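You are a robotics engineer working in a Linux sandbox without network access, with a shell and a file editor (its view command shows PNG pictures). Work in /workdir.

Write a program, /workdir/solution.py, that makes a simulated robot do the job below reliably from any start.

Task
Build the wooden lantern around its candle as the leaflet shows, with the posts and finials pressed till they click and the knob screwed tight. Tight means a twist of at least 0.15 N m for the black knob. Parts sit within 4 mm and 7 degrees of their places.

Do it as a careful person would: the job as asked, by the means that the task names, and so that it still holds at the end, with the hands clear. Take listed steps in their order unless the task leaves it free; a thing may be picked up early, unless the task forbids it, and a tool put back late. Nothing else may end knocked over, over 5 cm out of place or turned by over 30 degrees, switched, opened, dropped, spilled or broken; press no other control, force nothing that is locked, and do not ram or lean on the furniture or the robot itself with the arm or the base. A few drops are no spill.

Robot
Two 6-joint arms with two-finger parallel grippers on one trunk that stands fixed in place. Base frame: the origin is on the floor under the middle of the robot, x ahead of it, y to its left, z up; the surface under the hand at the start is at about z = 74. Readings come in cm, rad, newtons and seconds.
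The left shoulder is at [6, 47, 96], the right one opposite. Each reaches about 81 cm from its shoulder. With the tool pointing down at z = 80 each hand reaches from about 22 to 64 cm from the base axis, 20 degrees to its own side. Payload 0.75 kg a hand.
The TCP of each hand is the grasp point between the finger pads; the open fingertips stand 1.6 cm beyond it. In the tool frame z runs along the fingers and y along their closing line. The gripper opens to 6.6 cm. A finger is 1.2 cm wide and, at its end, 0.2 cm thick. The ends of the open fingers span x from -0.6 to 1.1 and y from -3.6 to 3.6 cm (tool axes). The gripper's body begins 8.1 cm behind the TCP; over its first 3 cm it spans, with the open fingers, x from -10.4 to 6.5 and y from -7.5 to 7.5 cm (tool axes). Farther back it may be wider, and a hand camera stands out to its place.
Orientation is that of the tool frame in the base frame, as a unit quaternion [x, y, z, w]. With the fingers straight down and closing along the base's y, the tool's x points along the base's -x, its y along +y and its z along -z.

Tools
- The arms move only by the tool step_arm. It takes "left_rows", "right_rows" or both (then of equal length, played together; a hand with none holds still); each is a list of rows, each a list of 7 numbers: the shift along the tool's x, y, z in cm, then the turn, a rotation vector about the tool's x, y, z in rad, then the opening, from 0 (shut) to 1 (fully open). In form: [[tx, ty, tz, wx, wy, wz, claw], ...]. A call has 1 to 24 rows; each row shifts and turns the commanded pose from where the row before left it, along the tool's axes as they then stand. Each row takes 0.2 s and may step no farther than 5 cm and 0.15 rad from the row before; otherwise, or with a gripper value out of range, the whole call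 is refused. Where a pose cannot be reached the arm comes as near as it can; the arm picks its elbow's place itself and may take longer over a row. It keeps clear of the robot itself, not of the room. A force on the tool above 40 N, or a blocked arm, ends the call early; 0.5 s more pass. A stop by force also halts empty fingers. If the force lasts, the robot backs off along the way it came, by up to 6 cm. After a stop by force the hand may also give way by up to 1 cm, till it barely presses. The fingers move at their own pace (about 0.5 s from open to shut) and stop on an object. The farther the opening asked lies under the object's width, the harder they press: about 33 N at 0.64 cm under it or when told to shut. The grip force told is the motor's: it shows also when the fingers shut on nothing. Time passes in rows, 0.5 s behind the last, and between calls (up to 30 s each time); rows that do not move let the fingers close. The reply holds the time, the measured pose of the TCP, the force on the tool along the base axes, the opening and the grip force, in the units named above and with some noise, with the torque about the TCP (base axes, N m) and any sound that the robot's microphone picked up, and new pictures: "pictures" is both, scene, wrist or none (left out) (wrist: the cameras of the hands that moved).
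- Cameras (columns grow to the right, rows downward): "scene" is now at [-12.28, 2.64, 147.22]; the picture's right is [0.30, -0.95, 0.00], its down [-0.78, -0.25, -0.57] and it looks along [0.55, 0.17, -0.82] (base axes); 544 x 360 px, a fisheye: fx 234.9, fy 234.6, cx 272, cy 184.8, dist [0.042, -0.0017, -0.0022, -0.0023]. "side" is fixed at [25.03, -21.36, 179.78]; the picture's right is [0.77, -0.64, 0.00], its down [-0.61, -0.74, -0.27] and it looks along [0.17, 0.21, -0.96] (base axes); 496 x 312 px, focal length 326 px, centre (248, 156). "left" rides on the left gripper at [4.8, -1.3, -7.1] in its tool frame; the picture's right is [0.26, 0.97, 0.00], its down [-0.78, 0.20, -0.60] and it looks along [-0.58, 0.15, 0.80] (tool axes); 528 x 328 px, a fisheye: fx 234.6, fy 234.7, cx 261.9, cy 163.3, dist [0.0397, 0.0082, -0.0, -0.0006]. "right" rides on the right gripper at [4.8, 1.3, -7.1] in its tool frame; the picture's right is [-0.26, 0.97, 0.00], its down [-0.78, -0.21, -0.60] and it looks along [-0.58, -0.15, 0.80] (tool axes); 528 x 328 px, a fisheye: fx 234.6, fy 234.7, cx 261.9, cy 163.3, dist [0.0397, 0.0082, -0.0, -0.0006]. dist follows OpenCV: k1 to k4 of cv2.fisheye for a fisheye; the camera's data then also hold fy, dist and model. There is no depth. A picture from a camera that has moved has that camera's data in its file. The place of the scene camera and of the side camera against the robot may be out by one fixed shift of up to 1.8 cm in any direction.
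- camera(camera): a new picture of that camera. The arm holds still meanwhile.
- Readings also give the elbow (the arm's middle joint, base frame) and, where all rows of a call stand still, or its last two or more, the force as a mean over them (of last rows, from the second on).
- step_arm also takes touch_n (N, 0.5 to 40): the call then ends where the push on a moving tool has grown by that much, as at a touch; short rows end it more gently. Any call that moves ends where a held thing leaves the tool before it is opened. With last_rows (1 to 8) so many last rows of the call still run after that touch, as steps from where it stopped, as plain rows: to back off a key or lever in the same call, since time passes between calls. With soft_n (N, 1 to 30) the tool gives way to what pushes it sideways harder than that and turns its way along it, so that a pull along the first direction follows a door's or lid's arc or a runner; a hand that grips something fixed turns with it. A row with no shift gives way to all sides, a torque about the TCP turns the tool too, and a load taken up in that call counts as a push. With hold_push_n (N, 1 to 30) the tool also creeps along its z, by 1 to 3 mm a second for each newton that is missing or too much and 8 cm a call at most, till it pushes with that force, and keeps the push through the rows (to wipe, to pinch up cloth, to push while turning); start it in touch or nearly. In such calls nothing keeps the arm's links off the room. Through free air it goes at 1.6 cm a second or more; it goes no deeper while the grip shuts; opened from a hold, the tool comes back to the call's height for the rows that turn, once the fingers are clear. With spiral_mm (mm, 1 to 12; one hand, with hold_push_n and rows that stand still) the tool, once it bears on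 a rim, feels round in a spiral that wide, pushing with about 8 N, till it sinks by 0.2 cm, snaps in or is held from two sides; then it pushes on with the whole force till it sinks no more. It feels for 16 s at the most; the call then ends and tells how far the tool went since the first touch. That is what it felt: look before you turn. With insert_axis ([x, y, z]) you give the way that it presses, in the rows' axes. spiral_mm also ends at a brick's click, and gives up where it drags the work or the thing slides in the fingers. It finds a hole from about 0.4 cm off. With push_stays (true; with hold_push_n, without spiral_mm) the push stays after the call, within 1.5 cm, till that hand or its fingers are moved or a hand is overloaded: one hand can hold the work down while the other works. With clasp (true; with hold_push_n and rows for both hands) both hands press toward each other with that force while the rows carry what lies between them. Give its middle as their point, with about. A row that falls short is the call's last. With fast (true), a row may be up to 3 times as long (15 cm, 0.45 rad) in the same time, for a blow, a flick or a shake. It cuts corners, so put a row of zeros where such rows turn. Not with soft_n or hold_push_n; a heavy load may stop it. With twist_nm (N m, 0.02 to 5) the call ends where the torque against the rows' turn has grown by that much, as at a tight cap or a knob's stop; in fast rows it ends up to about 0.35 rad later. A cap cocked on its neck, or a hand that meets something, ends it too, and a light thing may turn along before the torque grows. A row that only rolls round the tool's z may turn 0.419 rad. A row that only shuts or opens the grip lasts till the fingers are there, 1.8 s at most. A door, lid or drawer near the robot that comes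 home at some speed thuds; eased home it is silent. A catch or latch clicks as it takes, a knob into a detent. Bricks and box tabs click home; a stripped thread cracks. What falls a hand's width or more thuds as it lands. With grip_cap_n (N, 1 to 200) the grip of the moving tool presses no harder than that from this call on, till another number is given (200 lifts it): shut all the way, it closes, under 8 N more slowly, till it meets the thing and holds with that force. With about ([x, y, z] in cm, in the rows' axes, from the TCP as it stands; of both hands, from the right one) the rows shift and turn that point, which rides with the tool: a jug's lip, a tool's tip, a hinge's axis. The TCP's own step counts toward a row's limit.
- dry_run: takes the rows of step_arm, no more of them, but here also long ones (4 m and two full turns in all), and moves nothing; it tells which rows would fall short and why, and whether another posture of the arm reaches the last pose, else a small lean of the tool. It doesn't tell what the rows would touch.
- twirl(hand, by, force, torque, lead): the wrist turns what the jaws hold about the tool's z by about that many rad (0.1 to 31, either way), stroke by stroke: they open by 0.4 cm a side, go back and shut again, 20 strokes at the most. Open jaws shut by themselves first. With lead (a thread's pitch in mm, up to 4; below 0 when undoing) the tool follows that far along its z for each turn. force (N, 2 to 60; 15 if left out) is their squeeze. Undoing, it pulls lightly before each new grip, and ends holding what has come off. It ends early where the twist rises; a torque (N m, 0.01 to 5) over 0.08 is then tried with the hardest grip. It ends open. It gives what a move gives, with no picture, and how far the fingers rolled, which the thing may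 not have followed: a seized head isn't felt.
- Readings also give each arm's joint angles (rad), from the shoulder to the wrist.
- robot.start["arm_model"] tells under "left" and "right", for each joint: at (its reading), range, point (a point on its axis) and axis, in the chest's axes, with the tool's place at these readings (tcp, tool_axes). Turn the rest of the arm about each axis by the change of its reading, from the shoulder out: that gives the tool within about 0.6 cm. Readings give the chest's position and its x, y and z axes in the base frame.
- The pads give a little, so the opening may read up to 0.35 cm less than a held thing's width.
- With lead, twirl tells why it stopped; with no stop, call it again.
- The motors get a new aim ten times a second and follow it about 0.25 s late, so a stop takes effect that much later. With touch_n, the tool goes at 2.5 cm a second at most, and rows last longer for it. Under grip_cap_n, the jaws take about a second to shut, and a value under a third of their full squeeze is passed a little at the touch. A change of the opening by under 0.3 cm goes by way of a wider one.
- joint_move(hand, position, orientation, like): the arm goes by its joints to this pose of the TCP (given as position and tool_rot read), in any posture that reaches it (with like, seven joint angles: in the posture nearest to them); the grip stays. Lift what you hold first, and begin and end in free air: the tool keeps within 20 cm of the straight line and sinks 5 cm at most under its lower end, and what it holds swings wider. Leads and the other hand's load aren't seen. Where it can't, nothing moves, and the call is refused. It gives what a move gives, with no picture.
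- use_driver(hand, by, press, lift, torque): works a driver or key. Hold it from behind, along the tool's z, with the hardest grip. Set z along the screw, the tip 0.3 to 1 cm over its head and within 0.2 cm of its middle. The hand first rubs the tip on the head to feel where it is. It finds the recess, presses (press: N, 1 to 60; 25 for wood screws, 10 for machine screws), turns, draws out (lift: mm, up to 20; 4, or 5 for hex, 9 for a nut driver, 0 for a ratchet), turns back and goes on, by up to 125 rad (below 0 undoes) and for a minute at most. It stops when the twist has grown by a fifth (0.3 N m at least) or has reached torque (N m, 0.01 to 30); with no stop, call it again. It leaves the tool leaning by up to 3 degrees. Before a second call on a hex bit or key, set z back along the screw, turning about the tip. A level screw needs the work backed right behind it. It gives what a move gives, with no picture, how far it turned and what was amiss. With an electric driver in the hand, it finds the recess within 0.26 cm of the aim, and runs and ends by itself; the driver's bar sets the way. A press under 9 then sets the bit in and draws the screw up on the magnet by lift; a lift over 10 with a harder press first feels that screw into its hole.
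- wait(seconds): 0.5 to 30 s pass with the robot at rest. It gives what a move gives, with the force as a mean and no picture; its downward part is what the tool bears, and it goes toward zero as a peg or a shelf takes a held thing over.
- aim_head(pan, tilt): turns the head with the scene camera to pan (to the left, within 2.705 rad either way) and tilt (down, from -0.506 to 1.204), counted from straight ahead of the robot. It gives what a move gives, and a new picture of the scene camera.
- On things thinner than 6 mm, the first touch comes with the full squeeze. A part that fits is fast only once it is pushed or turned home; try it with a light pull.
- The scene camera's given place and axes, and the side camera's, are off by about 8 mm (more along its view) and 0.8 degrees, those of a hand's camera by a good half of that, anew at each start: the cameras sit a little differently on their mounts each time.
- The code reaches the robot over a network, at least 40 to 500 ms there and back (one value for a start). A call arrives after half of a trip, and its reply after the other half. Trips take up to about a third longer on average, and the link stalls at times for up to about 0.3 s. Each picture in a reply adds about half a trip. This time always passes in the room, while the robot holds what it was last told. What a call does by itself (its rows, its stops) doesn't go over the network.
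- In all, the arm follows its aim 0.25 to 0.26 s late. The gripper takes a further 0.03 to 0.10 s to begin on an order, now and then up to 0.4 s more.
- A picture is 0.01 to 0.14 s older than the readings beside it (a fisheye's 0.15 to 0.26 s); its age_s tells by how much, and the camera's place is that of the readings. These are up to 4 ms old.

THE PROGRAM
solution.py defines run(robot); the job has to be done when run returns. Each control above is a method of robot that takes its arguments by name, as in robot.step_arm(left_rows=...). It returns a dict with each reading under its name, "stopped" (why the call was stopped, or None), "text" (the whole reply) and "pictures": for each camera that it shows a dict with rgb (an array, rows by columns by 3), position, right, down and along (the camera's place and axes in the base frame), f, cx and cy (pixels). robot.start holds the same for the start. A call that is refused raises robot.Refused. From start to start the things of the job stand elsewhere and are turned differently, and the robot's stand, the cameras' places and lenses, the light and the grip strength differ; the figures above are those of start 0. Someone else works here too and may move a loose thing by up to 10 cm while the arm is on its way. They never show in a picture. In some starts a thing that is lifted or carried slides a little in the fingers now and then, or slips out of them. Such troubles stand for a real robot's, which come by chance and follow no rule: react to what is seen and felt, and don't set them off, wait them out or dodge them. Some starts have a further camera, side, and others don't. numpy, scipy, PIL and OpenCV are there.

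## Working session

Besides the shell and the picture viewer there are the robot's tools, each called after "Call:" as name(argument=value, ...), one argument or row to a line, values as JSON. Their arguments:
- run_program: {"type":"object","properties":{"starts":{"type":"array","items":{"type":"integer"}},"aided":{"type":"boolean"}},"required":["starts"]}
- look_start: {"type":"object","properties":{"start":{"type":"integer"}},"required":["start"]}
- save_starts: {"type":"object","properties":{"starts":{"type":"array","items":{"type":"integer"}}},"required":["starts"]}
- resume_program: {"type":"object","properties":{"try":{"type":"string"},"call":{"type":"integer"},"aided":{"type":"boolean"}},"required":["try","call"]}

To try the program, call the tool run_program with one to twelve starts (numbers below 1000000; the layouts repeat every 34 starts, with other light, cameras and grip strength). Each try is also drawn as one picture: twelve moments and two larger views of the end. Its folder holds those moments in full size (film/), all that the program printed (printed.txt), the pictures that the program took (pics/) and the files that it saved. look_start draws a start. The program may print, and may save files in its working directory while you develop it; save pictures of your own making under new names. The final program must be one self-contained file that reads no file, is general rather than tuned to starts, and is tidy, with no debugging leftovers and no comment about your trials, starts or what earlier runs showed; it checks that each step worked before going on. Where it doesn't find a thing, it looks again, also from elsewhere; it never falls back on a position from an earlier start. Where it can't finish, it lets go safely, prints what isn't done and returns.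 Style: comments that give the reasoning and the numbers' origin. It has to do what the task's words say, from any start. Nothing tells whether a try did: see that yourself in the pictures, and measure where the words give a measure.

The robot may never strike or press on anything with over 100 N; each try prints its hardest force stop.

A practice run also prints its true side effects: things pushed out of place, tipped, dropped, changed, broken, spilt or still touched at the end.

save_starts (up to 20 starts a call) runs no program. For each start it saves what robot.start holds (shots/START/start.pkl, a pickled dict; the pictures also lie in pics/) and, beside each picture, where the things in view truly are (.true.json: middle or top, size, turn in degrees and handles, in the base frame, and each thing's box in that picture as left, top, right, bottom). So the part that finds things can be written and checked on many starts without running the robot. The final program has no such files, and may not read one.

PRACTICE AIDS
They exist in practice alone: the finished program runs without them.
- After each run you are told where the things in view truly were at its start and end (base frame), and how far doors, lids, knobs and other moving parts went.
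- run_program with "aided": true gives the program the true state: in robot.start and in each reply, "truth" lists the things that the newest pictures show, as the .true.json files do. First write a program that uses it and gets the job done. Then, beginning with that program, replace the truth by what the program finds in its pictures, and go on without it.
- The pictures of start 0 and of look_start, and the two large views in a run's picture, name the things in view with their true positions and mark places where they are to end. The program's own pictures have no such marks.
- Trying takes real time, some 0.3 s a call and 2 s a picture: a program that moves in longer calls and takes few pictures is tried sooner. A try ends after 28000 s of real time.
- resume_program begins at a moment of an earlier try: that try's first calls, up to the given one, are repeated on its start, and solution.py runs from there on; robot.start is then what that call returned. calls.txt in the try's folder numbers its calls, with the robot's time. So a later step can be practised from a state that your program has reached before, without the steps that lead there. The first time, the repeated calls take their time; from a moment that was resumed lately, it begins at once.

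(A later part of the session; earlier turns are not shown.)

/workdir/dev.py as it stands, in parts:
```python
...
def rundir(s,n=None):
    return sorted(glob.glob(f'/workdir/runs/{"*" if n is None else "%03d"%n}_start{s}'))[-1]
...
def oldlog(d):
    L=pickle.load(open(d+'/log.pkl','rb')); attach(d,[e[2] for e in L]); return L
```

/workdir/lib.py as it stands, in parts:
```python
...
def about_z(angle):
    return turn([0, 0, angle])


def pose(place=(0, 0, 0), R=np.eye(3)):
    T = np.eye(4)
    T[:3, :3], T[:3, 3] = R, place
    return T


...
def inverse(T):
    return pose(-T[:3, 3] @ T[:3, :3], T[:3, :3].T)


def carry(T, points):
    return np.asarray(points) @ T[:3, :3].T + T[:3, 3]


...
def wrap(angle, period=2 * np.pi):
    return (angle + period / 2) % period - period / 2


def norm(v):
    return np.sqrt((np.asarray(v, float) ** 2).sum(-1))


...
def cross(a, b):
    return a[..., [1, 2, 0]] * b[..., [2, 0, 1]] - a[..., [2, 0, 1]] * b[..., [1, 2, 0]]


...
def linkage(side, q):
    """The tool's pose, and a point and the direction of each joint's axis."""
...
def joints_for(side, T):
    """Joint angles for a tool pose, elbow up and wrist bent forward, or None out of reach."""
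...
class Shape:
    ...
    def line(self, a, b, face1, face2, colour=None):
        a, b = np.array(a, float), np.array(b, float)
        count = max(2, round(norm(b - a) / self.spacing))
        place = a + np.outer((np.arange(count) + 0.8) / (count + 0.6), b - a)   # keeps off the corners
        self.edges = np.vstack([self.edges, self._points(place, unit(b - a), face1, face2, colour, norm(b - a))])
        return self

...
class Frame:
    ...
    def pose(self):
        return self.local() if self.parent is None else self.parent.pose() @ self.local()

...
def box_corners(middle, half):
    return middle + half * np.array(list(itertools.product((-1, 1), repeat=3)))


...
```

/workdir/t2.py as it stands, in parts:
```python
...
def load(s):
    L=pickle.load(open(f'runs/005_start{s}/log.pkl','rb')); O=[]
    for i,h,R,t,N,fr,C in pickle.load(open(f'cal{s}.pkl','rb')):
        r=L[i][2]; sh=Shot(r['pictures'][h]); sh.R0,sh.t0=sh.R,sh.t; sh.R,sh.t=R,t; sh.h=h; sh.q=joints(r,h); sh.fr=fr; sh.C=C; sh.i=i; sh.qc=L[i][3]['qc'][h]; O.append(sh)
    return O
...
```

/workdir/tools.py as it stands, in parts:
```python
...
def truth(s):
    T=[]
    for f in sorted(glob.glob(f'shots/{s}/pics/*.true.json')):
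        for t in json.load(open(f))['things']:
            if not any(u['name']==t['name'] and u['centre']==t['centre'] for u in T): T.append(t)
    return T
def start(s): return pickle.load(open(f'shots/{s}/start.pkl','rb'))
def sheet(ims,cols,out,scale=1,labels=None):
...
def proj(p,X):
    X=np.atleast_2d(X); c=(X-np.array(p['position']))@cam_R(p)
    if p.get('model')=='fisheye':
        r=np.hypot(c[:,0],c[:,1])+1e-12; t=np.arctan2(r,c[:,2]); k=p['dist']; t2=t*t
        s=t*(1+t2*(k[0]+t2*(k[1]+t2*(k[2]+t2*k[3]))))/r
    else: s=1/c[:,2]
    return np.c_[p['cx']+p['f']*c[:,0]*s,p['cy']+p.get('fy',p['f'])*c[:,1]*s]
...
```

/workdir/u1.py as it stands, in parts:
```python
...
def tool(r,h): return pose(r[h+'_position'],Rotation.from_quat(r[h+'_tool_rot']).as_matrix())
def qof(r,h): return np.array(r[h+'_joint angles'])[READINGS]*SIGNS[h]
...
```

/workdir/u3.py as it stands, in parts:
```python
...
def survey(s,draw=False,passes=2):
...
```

View /workdir/v/a.png

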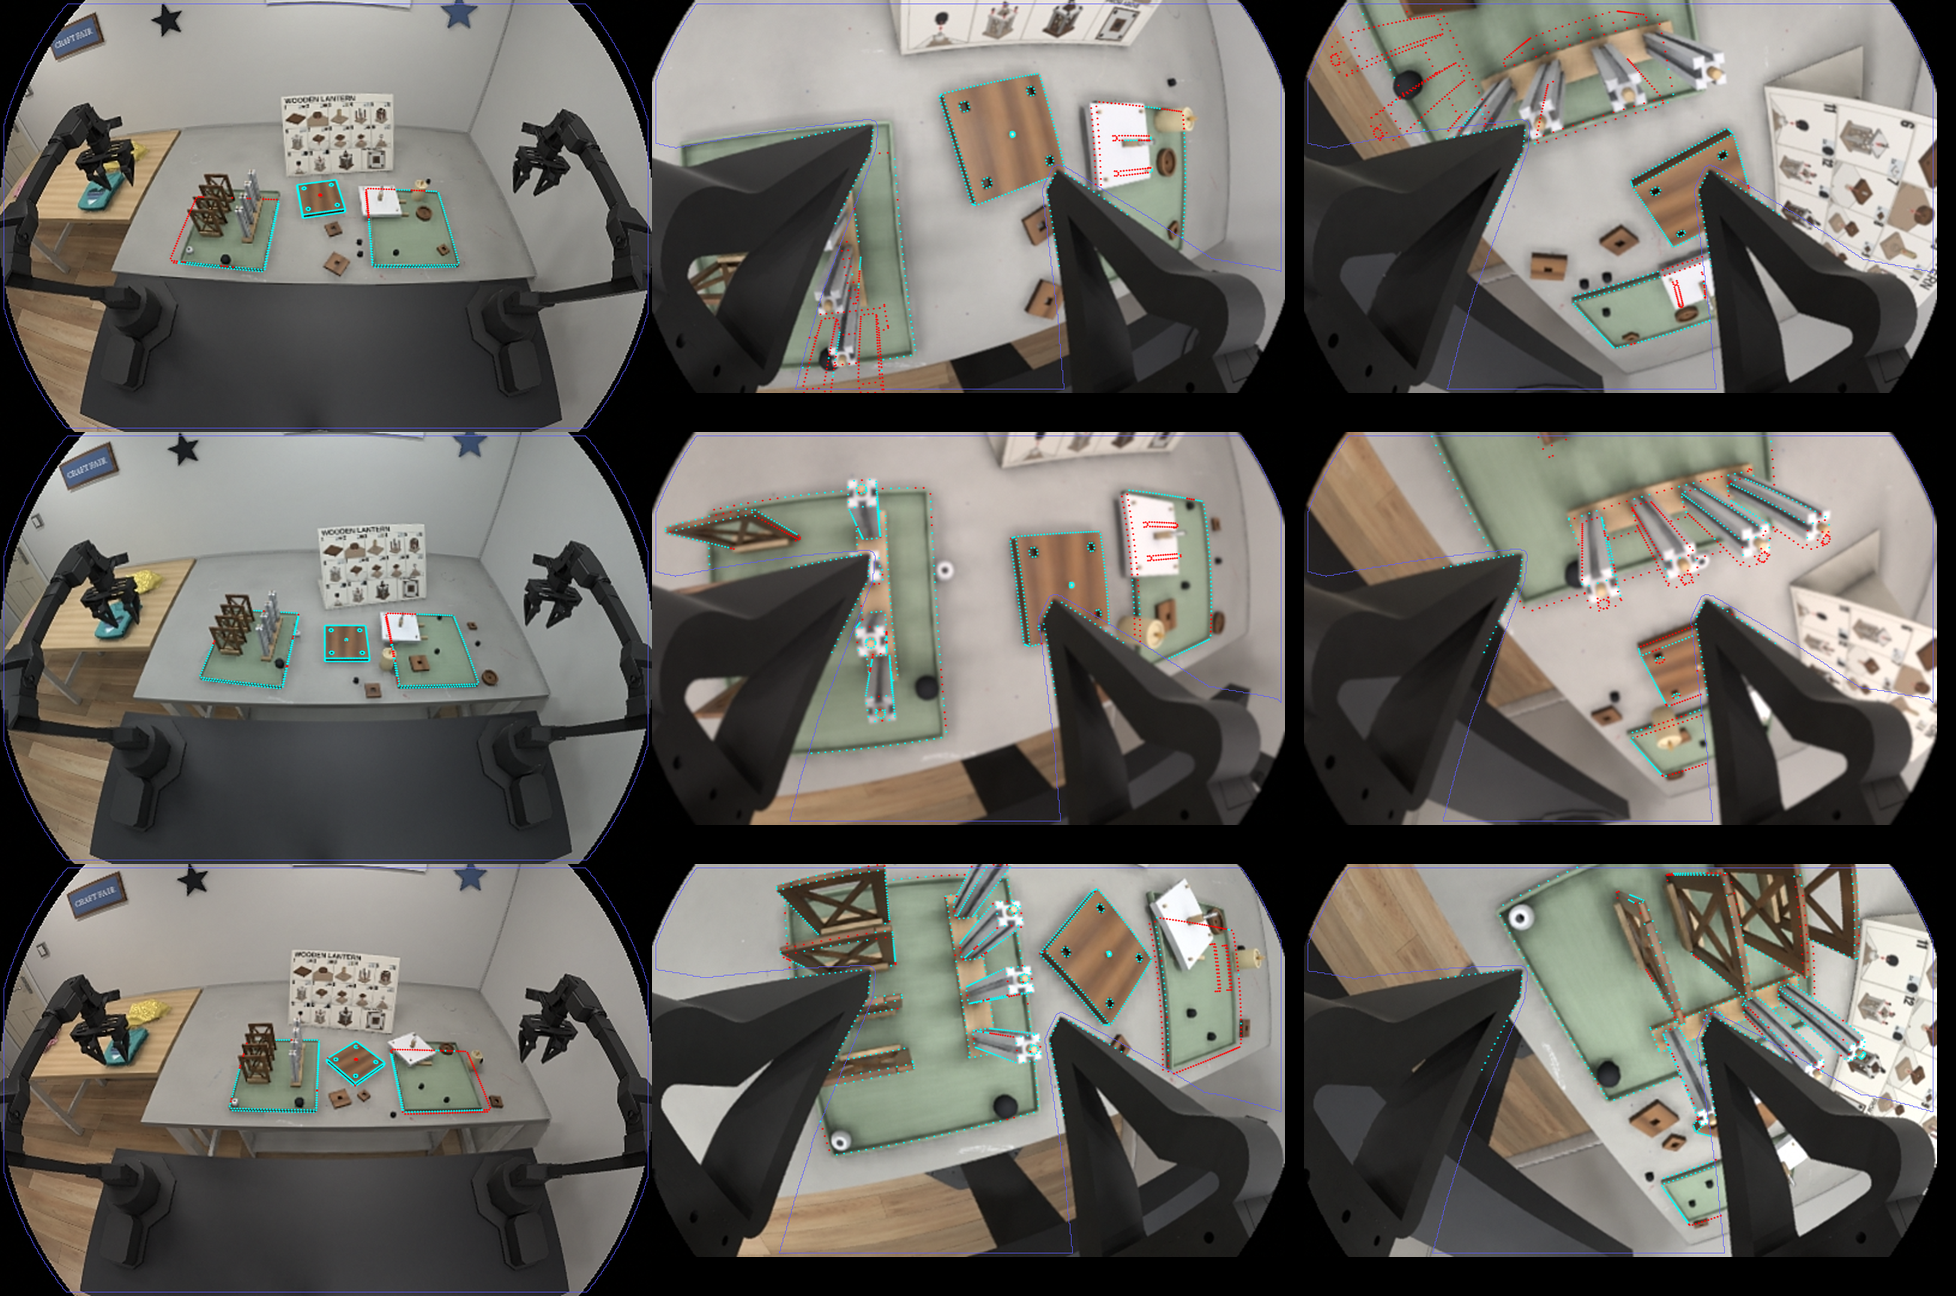

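```bash
cd /workdir; export OMP_NUM_THREADS=1 OPENBLAS_NUM_THREADS=1; cat > u7.py <<'E'
from u3 import *
for s in range(34):
    T=truth(s); P=[t for t in T if t['name']=='cross panel']; Q=[t for t in T if t['name']=='corner post']; b=[t for t in T if t['name']=='lantern base']
    if not P: print(s,'none'); continue
    yaw=np.radians(P[0]['yaw']); far=max(P,key=lambda t:t['centre'][0]); near=min(P+Q,key=lambda t:t['centre'][0])
    n=about_z(wrap(yaw,np.pi/2))[:,0]; g=np.array([*far['centre'][:2],85.8]); d=g-SHOULDER['left']; out=d@n; inp=norm(d-out*n)
    print(s,len(P),len(Q),'yaw',round(np.degrees(wrap(yaw,np.pi/2))),'far',g[:2],'near',near['centre'][:2],'normal dist %.1f inplane %.1f best wrist %.1f vertical %.1f'%(out,inp,np.hypot(out,inp-20),norm(d+[0,0,20])),'base',b[0]['centre'][:2] if b else None, b[0]['yaw'] if b else None)
E
python u7.py
```

```text
0 4 4 yaw -1 far [57.  31.2] near [41.3, 18.3] normal dist 51.3 inplane 18.1 best wrist 51.3 vertical 54.3 base [54.4, -6.9] -86.0
1 4 4 yaw 5 far [66.2 44.9] near [50.6, 43.7] normal dist 59.8 inplane 12.6 best wrist 60.2 vertical 61.0 base [62.3, 10.3] 137.0
2 4 4 yaw 5 far [61.2 37.2] near [45.7, 35.9] normal dist 54.1 inplane 17.8 best wrist 54.2 vertical 56.9 base [53.9, -1.3] 23.0
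3 4 4 yaw 0 far [59.6 34.5] near [44.0, 34.5] normal dist 53.6 inplane 16.1 best wrist 53.7 vertical 55.9 base [54.3, 2.7] -54.0
4 4 4 yaw -1 far [65.  21.8] near [49.2, 9.1] normal dist 59.4 inplane 26.2 best wrist 59.8 vertical 64.9 base [57.9, -11.3] -50.0
5 4 4 yaw -3 far [54.1 36. ] near [37.8, 23.9] normal dist 48.6 inplane 13.3 best wrist 49.1 vertical 50.3 base [54.9, 1.0] 11.0
6 4 4 yaw 3 far [60.5 28.6] near [44.9, 27.9] normal dist 53.5 inplane 23.6 best wrist 53.6 vertical 58.4 base [47.7, -7.6] -20.0
7 4 4 yaw -1 far [62.5 27.8] near [46.6, 15.2] normal dist 56.8 inplane 20.9 best wrist 56.8 vertical 60.5 base [59.2, -3.0] 100.0
8 4 4 yaw 4 far [53.7 41.8] near [38.1, 40.7] normal dist 47.2 inplane 13.3 best wrist 47.7 vertical 49.0 base [49.6, 10.0] 99.0
9 4 4 yaw 4 far [66.5 48.1] near [50.9, 47.0] normal dist 60.4 inplane 10.7 best wrist 61.1 vertical 61.3 base [62.2, 11.0] -81.0
10 4 4 yaw -6 far [61.6 32.3] near [44.8, 21.0] normal dist 56.8 inplane 13.5 best wrist 57.2 vertical 58.3 base [50.1, -5.2] -180.0
11 4 4 yaw 0 far [55.7 34.1] near [40.0, 21.2] normal dist 49.7 inplane 16.4 best wrist 49.8 vertical 52.3 base [41.8, -4.0] -174.0
12 4 4 yaw 0 far [62.3 43.2] near [46.7, 43.1] normal dist 56.3 inplane 10.9 best wrist 57.0 vertical 57.3 base [52.0, 10.4] -169.0
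13 4 4 yaw 0 far [54.6 29.5] near [39.0, 29.5] normal dist 48.6 inplane 20.3 best wrist 48.6 vertical 52.6 base [51.0, -1.7] -89.0
14 4 4 yaw 3 far [57.1 33.5] near [41.5, 32.8] normal dist 50.3 inplane 19.1 best wrist 50.3 vertical 53.8 base [54.7, -1.0] -96.0
15 4 4 yaw -8 far [61.4 26.8] near [44.1, 16.0] normal dist 57.7 inplane 16.0 best wrist 57.8 vertical 59.8 base [56.4, -7.3] 88.0
16 4 4 yaw 0 far [59.6 39.5] near [44.0, 39.5] normal dist 53.6 inplane 12.7 best wrist 54.1 vertical 55.0 base [40.4, 4.0] 93.0
17 4 4 yaw 0 far [59.6 39.5] near [44.0, 39.5] normal dist 53.6 inplane 12.7 best wrist 54.1 vertical 55.0 base [59.4, 6.7] -109.0
18 4 4 yaw 5 far [52.7 36.5] near [37.2, 35.2] normal dist 45.6 inplane 17.8 best wrist 45.7 vertical 48.9 base [55.1, 1.5] -9.0
19 4 4 yaw 3 far [61.  30.3] near [45.4, 29.4] normal dist 54.1 inplane 22.1 best wrist 54.1 vertical 58.3 base [55.3, -3.5] 16.0
20 4 4 yaw -8 far [61.3 25.4] near [44.1, 14.6] normal dist 57.8 inplane 17.1 best wrist 57.8 vertical 60.2 base [55.5, -8.3] -100.0
21 4 4 yaw 9 far [54.1 40.3] near [38.7, 37.8] normal dist 46.5 inplane 17.4 best wrist 46.5 vertical 49.5 base [47.2, 3.2] -1.0
22 4 4 yaw 1 far [61.3 47.1] near [45.7, 46.9] normal dist 55.3 inplane 10.2 best wrist 56.1 vertical 56.2 base [49.5, 10.6] -98.0
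23 4 4 yaw -11 far [60.8 42. ] near [43.0, 32.3] normal dist 54.7 inplane 11.6 best wrist 55.4 vertical 55.9 base [58.9, 8.3] -165.0
24 4 4 yaw 0 far [59.6 39.5] near [44.0, 39.5] normal dist 53.6 inplane 12.7 best wrist 54.1 vertical 55.0 base [58.8, 3.8] -95.0
25 4 4 yaw -6 far [62.2 26.8] near [45.4, 15.5] normal dist 58.0 inplane 17.5 best wrist 58.1 vertical 60.5 base [58.6, -3.3] -92.0
26 4 4 yaw 0 far [54.6 24.5] near [39.0, 24.5] normal dist 48.6 inplane 24.7 best wrist 48.8 vertical 54.4 base [50.7, -7.5] -112.0
27 4 4 yaw 10 far [59.6 42.7] near [44.2, 40.0] normal dist 52.0 inplane 17.0 best wrist 52.1 vertical 54.7 base [46.9, 7.7] -176.0
28 4 4 yaw -5 far [65.8 45. ] near [49.1, 33.5] normal dist 59.7 inplane 10.7 best wrist 60.5 vertical 60.6 base [63.2, 12.8] -95.0
29 4 4 yaw 3 far [61.2 43.2] near [45.6, 42.5] normal dist 54.9 inplane 12.2 best wrist 55.5 vertical 56.2 base [51.2, 6.1] 105.0
30 4 4 yaw 4 far [53.2 33.4] near [37.6, 32.2] normal dist 46.1 inplane 19.7 best wrist 46.1 vertical 50.1 base [48.8, -5.3] -141.0
31 4 4 yaw 0 far [65.2 29.2] near [49.6, 29.3] normal dist 59.2 inplane 20.5 best wrist 59.2 vertical 62.6 base [57.4, -2.8] -155.0
32 4 4 yaw 1 far [55.4 35.5] near [39.8, 35.2] normal dist 49.2 inplane 16.0 best wrist 49.4 vertical 51.7 base [48.6, -0.7] 91.0
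33 4 4 yaw 0 far [54.3 35.6] near [38.6, 22.7] normal dist 48.3 inplane 15.3 best wrist 48.5 vertical 50.6 base [53.1, 3.9] 11.0
```

```bash
cd /workdir; export OMP_NUM_THREADS=1 OPENBLAS_NUM_THREADS=1; cat > u8.py <<'E'
from u3 import *
def loads(side,q):
    T,points,axes=linkage(side,q)
    masses = [0.4 * points[1] + 0.6 * points[2], 0.6 * points[2] + 0.4 * points[3], (points[3] + T[:3, 3]) / 2]
    return np.array([-cross(axes[j], sum(mass - points[j] for mass in masses[k:]))[2] / 60 for j,k in enumerate((0,0,1,2,2,2))])
D=[]
for s in range(34,46):
    L=pickle.load(open(rundir(s)+'/log.pkl','rb')); prev={h:qof(L[0][2],h) for h in HANDS}
    for name,k,r,ex in L[1:]:
        for h in HANDS:
            if name=='step_arm' and h+'_rows' in k:
                q=qof(r,h); D.append((s,h=='left',(ex['qc'][h]-q)*1e3,q-prev[h],loads(h,q),q)); prev[h]=q
import itertools
for j in range(6):
    X=[];Y=[];S=[]
    for s,l,lag,dq,ld,q in D:
        if abs(dq[j])>.03: sg=np.sign(dq[j]); X.append([1,ld[j],sg,sg*abs(ld[j])]); Y.append(lag[j]); S.append(s*2+l)
    X=np.array(X);Y=np.array(Y); c=np.linalg.lstsq(X,Y,rcond=1e-6)[0]; e=Y-X@c; S=np.array(S)
    print(j,len(Y),c,'rms',e.std().round(2),'load range',X[:,1].min().round(2),X[:,1].max().round(2),'per-arm mean sd',np.std([e[S==k].mean() for k in set(S)]).round(2),'half sd',np.std([(e*X[:,2])[S==k].mean() for k in set(S)]).round(2))
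for d in D[:13]: print(d[1],d[2].round(0),d[3].round(2),d[4].round(2))
print(L[5][2]['text'])
E
python u8.py
```

```text
0 216 [ 2.32  0.   -0.65  0.  ] rms 5.96 load range 0.0 0.0 per-arm mean sd 4.47 half sd 1.19
1 215 [ 5.72 -9.85  6.49  4.78] rms 4.73 load range 0.44 1.42 per-arm mean sd 3.31 half sd 1.29
2 238 [-18.18  17.41  17.84 -14.96] rms 5.22 load range 0.65 0.78 per-arm mean sd 2.17 half sd 1.2Traceback (most recent call last):
  File "/workdir/u8.py", line 18, in <module>
    X=np.array(X);Y=np.array(Y); c=np.linalg.lstsq(X,Y,rcond=1e-6)[0]; e=Y-X@c; S=np.array(S)
                                   ~~~~~~~~~~~~~~~^^^^^^^^^^^^^^^^
    _assert_2d(a, b)
    ~~~~~~~~~~^^^^^^
    raise LinAlgError('%d-dimensional array given. Array must be '
            'two-dimensional' % a.ndim)
numpy.linalg.LinAlgError: 1-dimensional array given. Array must be two-dimensional
```

```bash
cd /workdir; export OMP_NUM_THREADS=1 OPENBLAS_NUM_THREADS=1; cat > u8.py <<'E'
from u3 import *
def loads(side,q):
    T,points,axes=linkage(side,q)
    masses = [0.4 * points[1] + 0.6 * points[2], 0.6 * points[2] + 0.4 * points[3], (points[3] + T[:3, 3]) / 2]
    return np.array([-cross(axes[j], sum(mass - points[j] for mass in masses[k:]))[2] / 60 for j,k in enumerate((0,0,1,2,2,2))])
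for mode in (0,1):
  D=[]
  for s in range(34,46):
    L=pickle.load(open(rundir(s)+'/log.pkl','rb')); prev={h:qof(L[0][2],h) for h in HANDS}
    G={h:(pose(L[0][2][h+'_position'],np.diag([-1.,1,-1]))@inverse(tool(L[0][2],h)) if mode else pose()) for h in HANDS}
    for name,k,r,ex in L[1:]:
        for h in HANDS:
            if name=='step_arm' and h+'_rows' in k:
                q=qof(r,h); qc=joints_for(h,G[h]@linkage(h,ex['qc'][h])[0]); D.append((s,h=='left',(qc-q)*1e3,q-prev[h],loads(h,q),q)); prev[h]=q
  for j in (0,1,2,4,5):
    X=[];Y=[];S=[]
    for s,l,lag,dq,ld,q in D:
        if abs(dq[j])>.03: sg=np.sign(dq[j]); X.append([1,ld[j],sg,sg*abs(ld[j])*(j==1)]); Y.append(lag[j]); S.append(s*2+l)
    X=np.array(X);Y=np.array(Y); c=np.linalg.lstsq(X,Y,rcond=1e-6)[0]; e=Y-X@c; S=np.array(S)
    print(j,len(Y),c,'rms',e.std().round(2),'load range',X[:,1].min().round(2),X[:,1].max().round(2),'per-arm mean sd',np.std([e[S==k].mean() for k in set(S)]).round(2),'half sd',np.std([(e*X[:,2])[S==k].mean() for k in set(S)]).round(2))
for d in D[:13]: print(d[1],d[2].round(0),d[3].round(2),d[4].round(2))
print(L[5][2]['text']); print(L[0][2]['text'][:1500])
for s in range(34,40):
    r=pickle.load(open(rundir(s)+'/log.pkl','rb'))[0][2]; print(r['left_position'],r['left_tool_rot'],r['right_position'],r['right_tool_rot'])
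E
python u8.py
```

```text
0 216 [ 2.32  0.   -0.65  0.  ] rms 5.96 load range 0.0 0.0 per-arm mean sd 4.47 half sd 1.19
1 215 [ 5.72 -9.85  6.49  4.78] rms 4.73 load range 0.44 1.42 per-arm mean sd 3.31 half sd 1.29
2 238 [-15.43  13.54   7.07   0.  ] rms 5.26 load range 0.65 0.78 per-arm mean sd 2.17 half sd 1.2
4 162 [ 2.85 -9.44  5.    0.  ] rms 3.99 load range -0.03 0.09 per-arm mean sd 1.77 half sd 1.34
5 144 [2.85 0.   4.67 0.  ] rms 9.17 load range -0.0 0.0 per-arm mean sd 6.19 half sd 1.64
0 216 [-0.44  0.    1.8   0.  ] rms 4.7 load range 0.0 0.0 per-arm mean sd 3.56 half sd 1.13
1 215 [-6.02 -5.45 11.21  0.84] rms 3.77 load range 0.44 1.42 per-arm mean sd 1.97 half sd 1.2
2 238 [ 27.4  -20.2    7.88   0.  ] rms 6.63 load range 0.65 0.78 per-arm mean sd 5.03 half sd 1.33
4 162 [-19.3   10.73   5.19   0.  ] rms 6.49 load range -0.03 0.09 per-arm mean sd 5.57 half sd 3.56
5 144 [1.14 0.   3.14 0.  ] rms 8.39 load range -0.0 0.0 per-arm mean sd 7.33 half sd 1.61
True [  4. -20.  29.   4. -19.  -1.] [ 1.04 -0.64  0.44 -0.02  0.2   0.92] [-0.    0.46  0.7   0.   -0.   -0.  ]
False [ -4. -20.  21.  -5. -11.   0.] [-0.86 -0.57  0.45  0.01  0.11 -0.73] [ 0.    0.46  0.7  -0.   -0.   -0.  ]
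True [  1.   2.  23.   2. -27.  -1.] [-0.17  0.2   0.08  0.   -0.09 -0.01] [ 0.    0.68  0.65  0.   -0.03  0.  ]
True [  1.   1.   5.   0. -24.  -2.] [-0.61  0.17 -0.12  0.01 -0.24 -0.91] [ 0.    0.93  0.67  0.   -0.    0.  ]
True [ -1.  -5.  11.  -1. -28.   4.] [-0.21  0.33 -0.44  0.   -0.09  1.59] [0.   1.38 0.72 0.   0.03 0.  ]
True [  2. -29.  22.  -2. -17.   4.] [ 0.34 -0.04  0.08 -0.    0.01  1.  ] [0.   1.33 0.71 0.   0.02 0.  ]
True [ -3. -26.  19.   2. -27.  -2.] [-0.33 -0.14  0.13  0.   -0.34  1.2 ] [0.   1.21 0.76 0.   0.08 0.  ]
True [  0.  -3.   5.   5. -21.  -5.] [ 0.26  0.15 -0.16 -0.01 -0.1   0.01] [0.   1.41 0.78 0.   0.09 0.  ]
True [  1. -33.  22.   4. -22.  -1.] [ 0.47 -0.    0.03 -0.01 -0.02  0.  ] [0.   1.4  0.77 0.   0.09 0.  ]
True [  3. -17.  18.   5. -17.  -0.] [ 0.26 -0.48  0.55 -0.01  0.02  0.01] [-0.    0.76  0.75  0.    0.08  0.  ]
True [  3. -17.  16.   1. -21.  -0.] [0. 0. 0. 0. 0. 0.] [-0.    0.76  0.75  0.    0.08 -0.  ]
True [  3. -17.  16.   3. -21.  -2.] [ 0.  0.  0. -0.  0.  0.] [-0.    0.76  0.75  0.    0.08 -0.  ]
True [  2. -17.   8.   2. -15.  -6.] [ 0.   -0.19 -0.14  0.01  0.83 -2.89] [-0.    0.46  0.7   0.   -0.    0.  ]
time: 11.5
left_position: [33.8, 26.18, 97.86]
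left_tool_rot: [-0.124, 0.992, 0.001, -0.003]
left_ft_force: [-4.7, 4.0, -1.7]
left_mean force: [-4.47, 2.8, -0.76]
left_torque: [0.07, 0.23, 0.0]
left_finger_gap: 6.59
left_finger_force: 0.0
left_joint angles: [0.642, 0.0, 0.0, 1.847, 0.003, 1.3, 0.888]
left_elbow: [10.71, 43.56, 125.88]
right_position: [30.19, -50.14, 107.77]
right_tool_rot: [0.06, 0.998, 0.007, 0.0]
right_ft_force: [4.1, -0.1, 0.5]
right_mean force: [4.21, -0.11, 1.56]
right_torque: [-0.11, -0.11, 0.0]
right_finger_gap: 6.6
right_finger_force: 0.0
right_joint angles: [-0.14, -0.377, 0.0, 1.894, 0.014, 1.628, -0.019]
right_elbow: [0.42, -46.4, 126.03]
left joints allow a turn about the tool's z of: [3.84, -2.094]
chest position: [-0.0, 0.0, 96.0]
chest axes: [[1.0, 0.0, 0.0], [0.0, 1.0, 0.0], [0.0, 0.0, 1.0]]
head pan, tilt: [0.0, 0.901]
time: 0.0
left_position: [38.94, 21.13, 102.03]
left_tool_rot: [0.001, 1.0, 0.004, -0.006]
left_ft_force: [-0.5, -0.9, -0.3]
left_torque: [0.0, -0.03, -0.01]
left_finger_gap: 6.59
left_finger_force: 0.0
left_joint angles: [0.665, 0.216, 0.0, 1.421, 0.002, 1.52, 0.661]
left_elbow: [15.39, 39.5, 124.21]
right_position: [38.82, -15.12, 98.21]
right_tool_rot: [-0.002, 1.0, -0.006, -0.005]
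right_ft_force: [0.2, -0.6, 0.4]
right_torque: [0.03, -0.04, 0.0]
right_finger_gap: 6.6
right_finger_force: 0.0
right_joint angles: [0.771, 0.367, 0.0, 1.328, 0.0, 1.464, 0.766]
right_elbow: [17.96, -35.5, 121.89]
chest position: [-0.0, 0.0, 96.0]
chest axes: [[1.0, 0.0, 0.0], [0.0, 1.0, 0.0], [0.0, 0.0, 1.0]]
head pan, tilt: [0.157, 1.052]
[32.72, 13.25, 98.82] [0.001, 1.0, 0.007, -0.004] [36.88, -19.58, 102.55] [-0.003, 1.0, -0.004, -0.004]
[41.9, 38.68, 102.46] [0.001, 1.0, 0.002, -0.007] [28.43, -4.9, 107.33] [-0.004, 1.0, -0.007, -0.003]
[33.21, 12.0, 102.66] [0.002, 1.0, 0.007, -0.005] [41.55, -22.45, 99.94] [-0.002, 1.0, -0.004, -0.006]
[32.09, 14.75, 104.2] [0.002, 1.0, 0.005, -0.005] [31.36, -16.18, 108.03] [-0.001, 1.0, -0.005, -0.004]
[34.12, 70.01, 107.31] [-0.002, 1.0, -0.01, -0.011] [36.19, -20.66, 103.89] [-0.004, 1.0, -0.004, -0.007]
[30.78, 17.47, 107.25] [0.001, 1.0, 0.006, -0.004] [27.37, -9.18, 105.48] [-0.003, 1.0, -0.006, -0.003]
```

```bash
cd /workdir; export OMP_NUM_THREADS=1 OPENBLAS_NUM_THREADS=1; cat > u9.py <<'E'
from u3 import *
ims=[]
for s in range(34,46):
    L=oldlog(rundir(s)); ims.append(L[3][2]['pictures']['scene']['rgb'][60:270,100:460])
sheet(ims,3,'v/a.png',1.8,labels=list(range(34,46)))
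E
python u9.py
```

```text
(no output)
```

View /workdir/v/a.png

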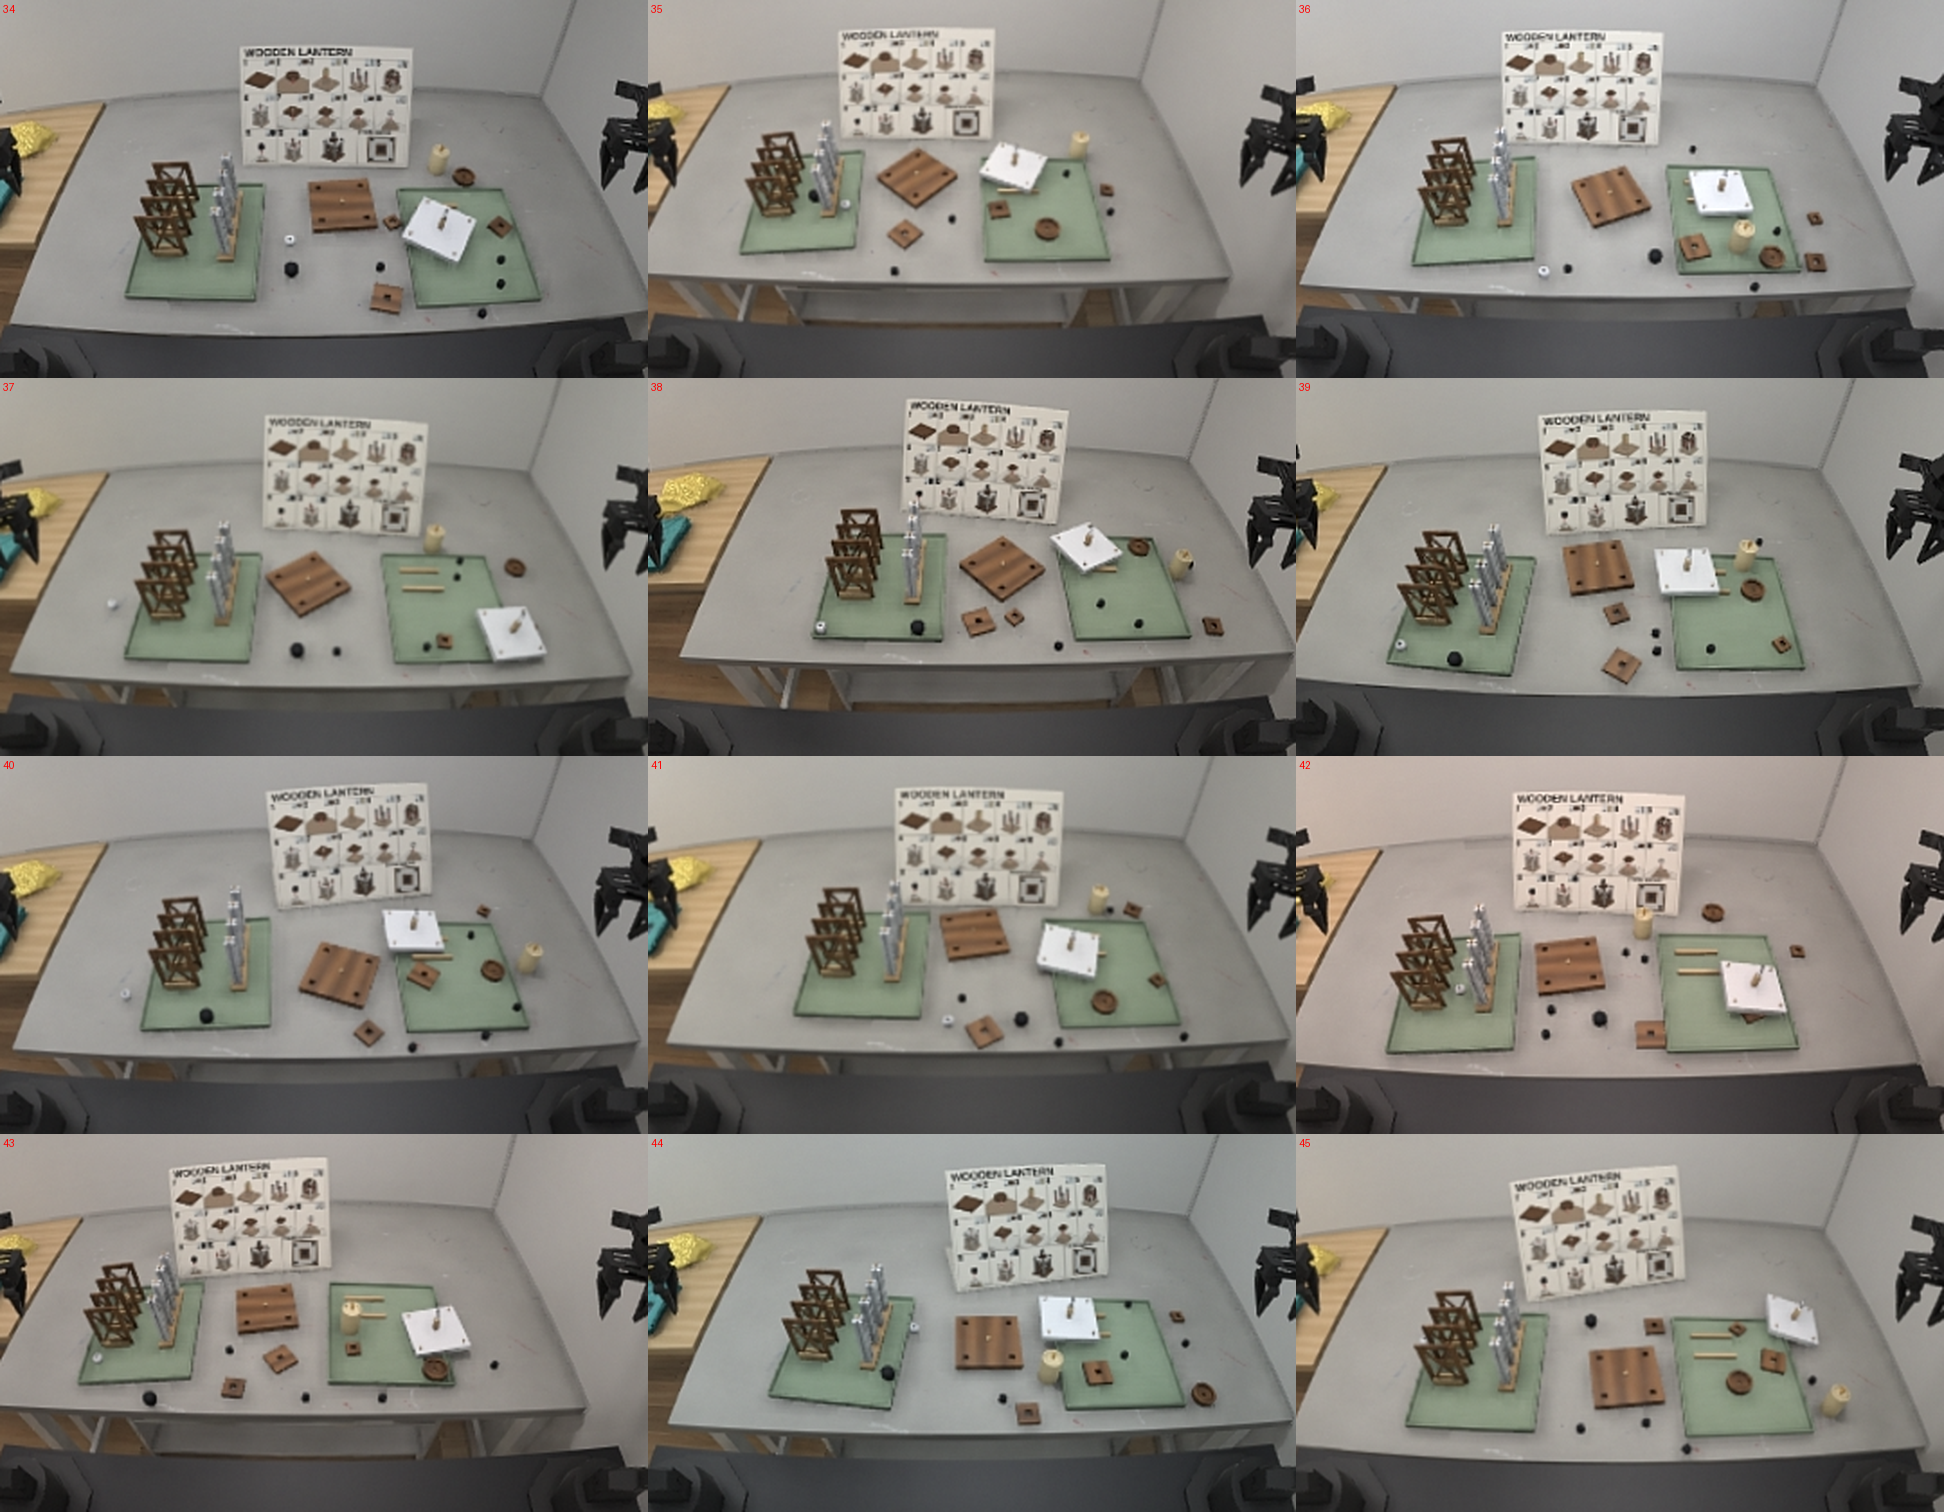

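```bash
cd /workdir; export OMP_NUM_THREADS=1 OPENBLAS_NUM_THREADS=1; cat > u9.py <<'E'
from u3 import *
from tools import start,proj
ims=[]
for s in range(34):
    r=start(s)
    for c,h in (('scene','right'),('side','right'),('left','right'),('right','left')):
        if c not in r['pictures']: continue
        p=r['pictures'][c]; T=tool(r,h); u=proj(p,carry(T,[[0,0,-8]]))[0]; d=norm(carry(T,[0,0,-8])-p['position'])
        H,W=p['rgb'].shape[:2]; R=int(17*p['f']/d)
        if R*.7<u[0]<W-R*.7 and R*.6<u[1]<H-R*.6 and d<70:
            k=400/(2*R); im=cv2.warpAffine((255*(p['rgb']/255)**.5).astype(np.uint8),np.array([[k,0,200-k*u[0]],[0,k,200-k*u[1]]]),(400,400),flags=cv2.INTER_CUBIC)
            B=proj(p,carry(T,box_corners(np.array([-1.95,0,-9.6]),np.array([8.45,7.5,1.5]))))
            for a in range(8):
                for b in (1,2,4):
                    if not a&b: cv2.line(im,tuple(((B[a]-u)*k+200).astype(int)),tuple(((B[a|b]-u)*k+200).astype(int)),(255,0,0),1)
            ims.append((c,d,im))
print([(c,round(d)) for c,d,_ in ims])
sel=[]
for c in('scene','side','left','right'): sel+=[i[2] for i in sorted([i for i in ims if i[0]==c],key=lambda i:i[1])[:4]]
sheet(sel[:12],4,'v/a.png',1)
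E
python u9.py
```

```text
[('scene', 63), ('side', 67), ('scene', 62), ('scene', 59), ('scene', 58), ('scene', 52), ('scene', 61), ('scene', 51), ('scene', 56), ('scene', 64), ('scene', 61), ('scene', 51), ('scene', 57), ('scene', 60), ('scene', 56), ('scene', 52), ('scene', 51), ('scene', 53), ('scene', 61), ('scene', 63), ('scene', 53), ('scene', 60), ('scene', 62), ('scene', 65), ('scene', 61), ('scene', 51), ('scene', 61), ('scene', 63), ('scene', 54), ('scene', 52), ('scene', 63), ('scene', 54), ('scene', 66), ('scene', 62), ('scene', 61)]
```

View /workdir/v/a.png

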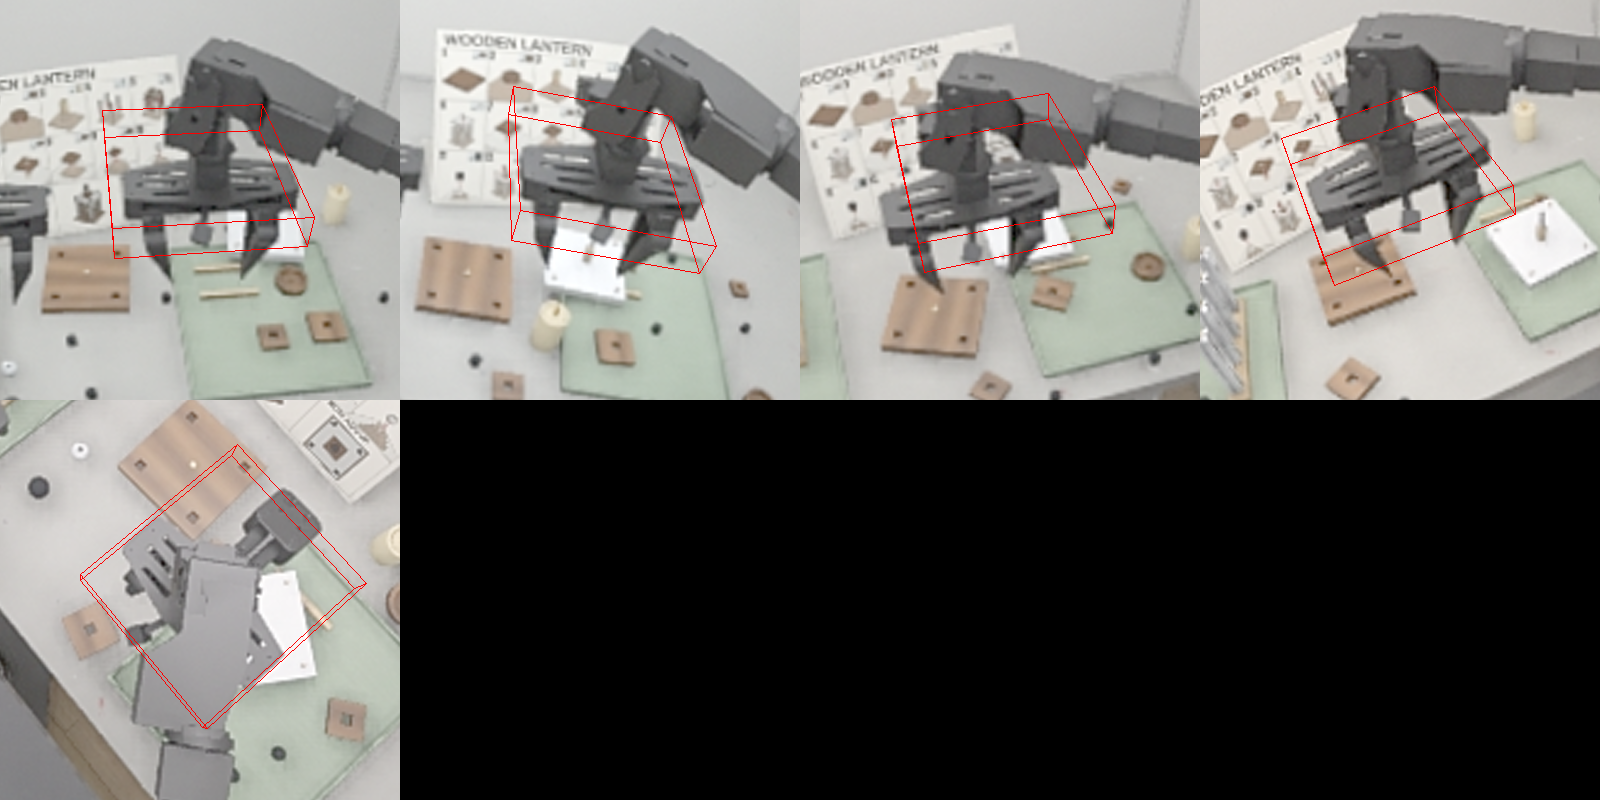

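```bash
cd /workdir; export OMP_NUM_THREADS=1 OPENBLAS_NUM_THREADS=1
cat > u9.py <<'E'
from u3 import *
ims=[]
for s in (43,45):
    L,W,F,wr,cam,fin,shots,_=survey(s,False,1)
    for p in shots:
        ims.append(p.rgb)
    break
sheet(ims,4,'v/a.png',.9,labels=list(range(len(ims))))
pickle.dump([(p.T,p.focus,p.centre,p.fisheye,p.rgb) for p in shots],open('v/s43.pkl','wb'))
E
python u9.py
```

```text
43 [0.9 0.9 0.9 0.9 0.8 0.8 0.8 0.9 0.9 0.8 1.  0.8 0.8 0.8 0.8 0.7 0.9 0.8]
```

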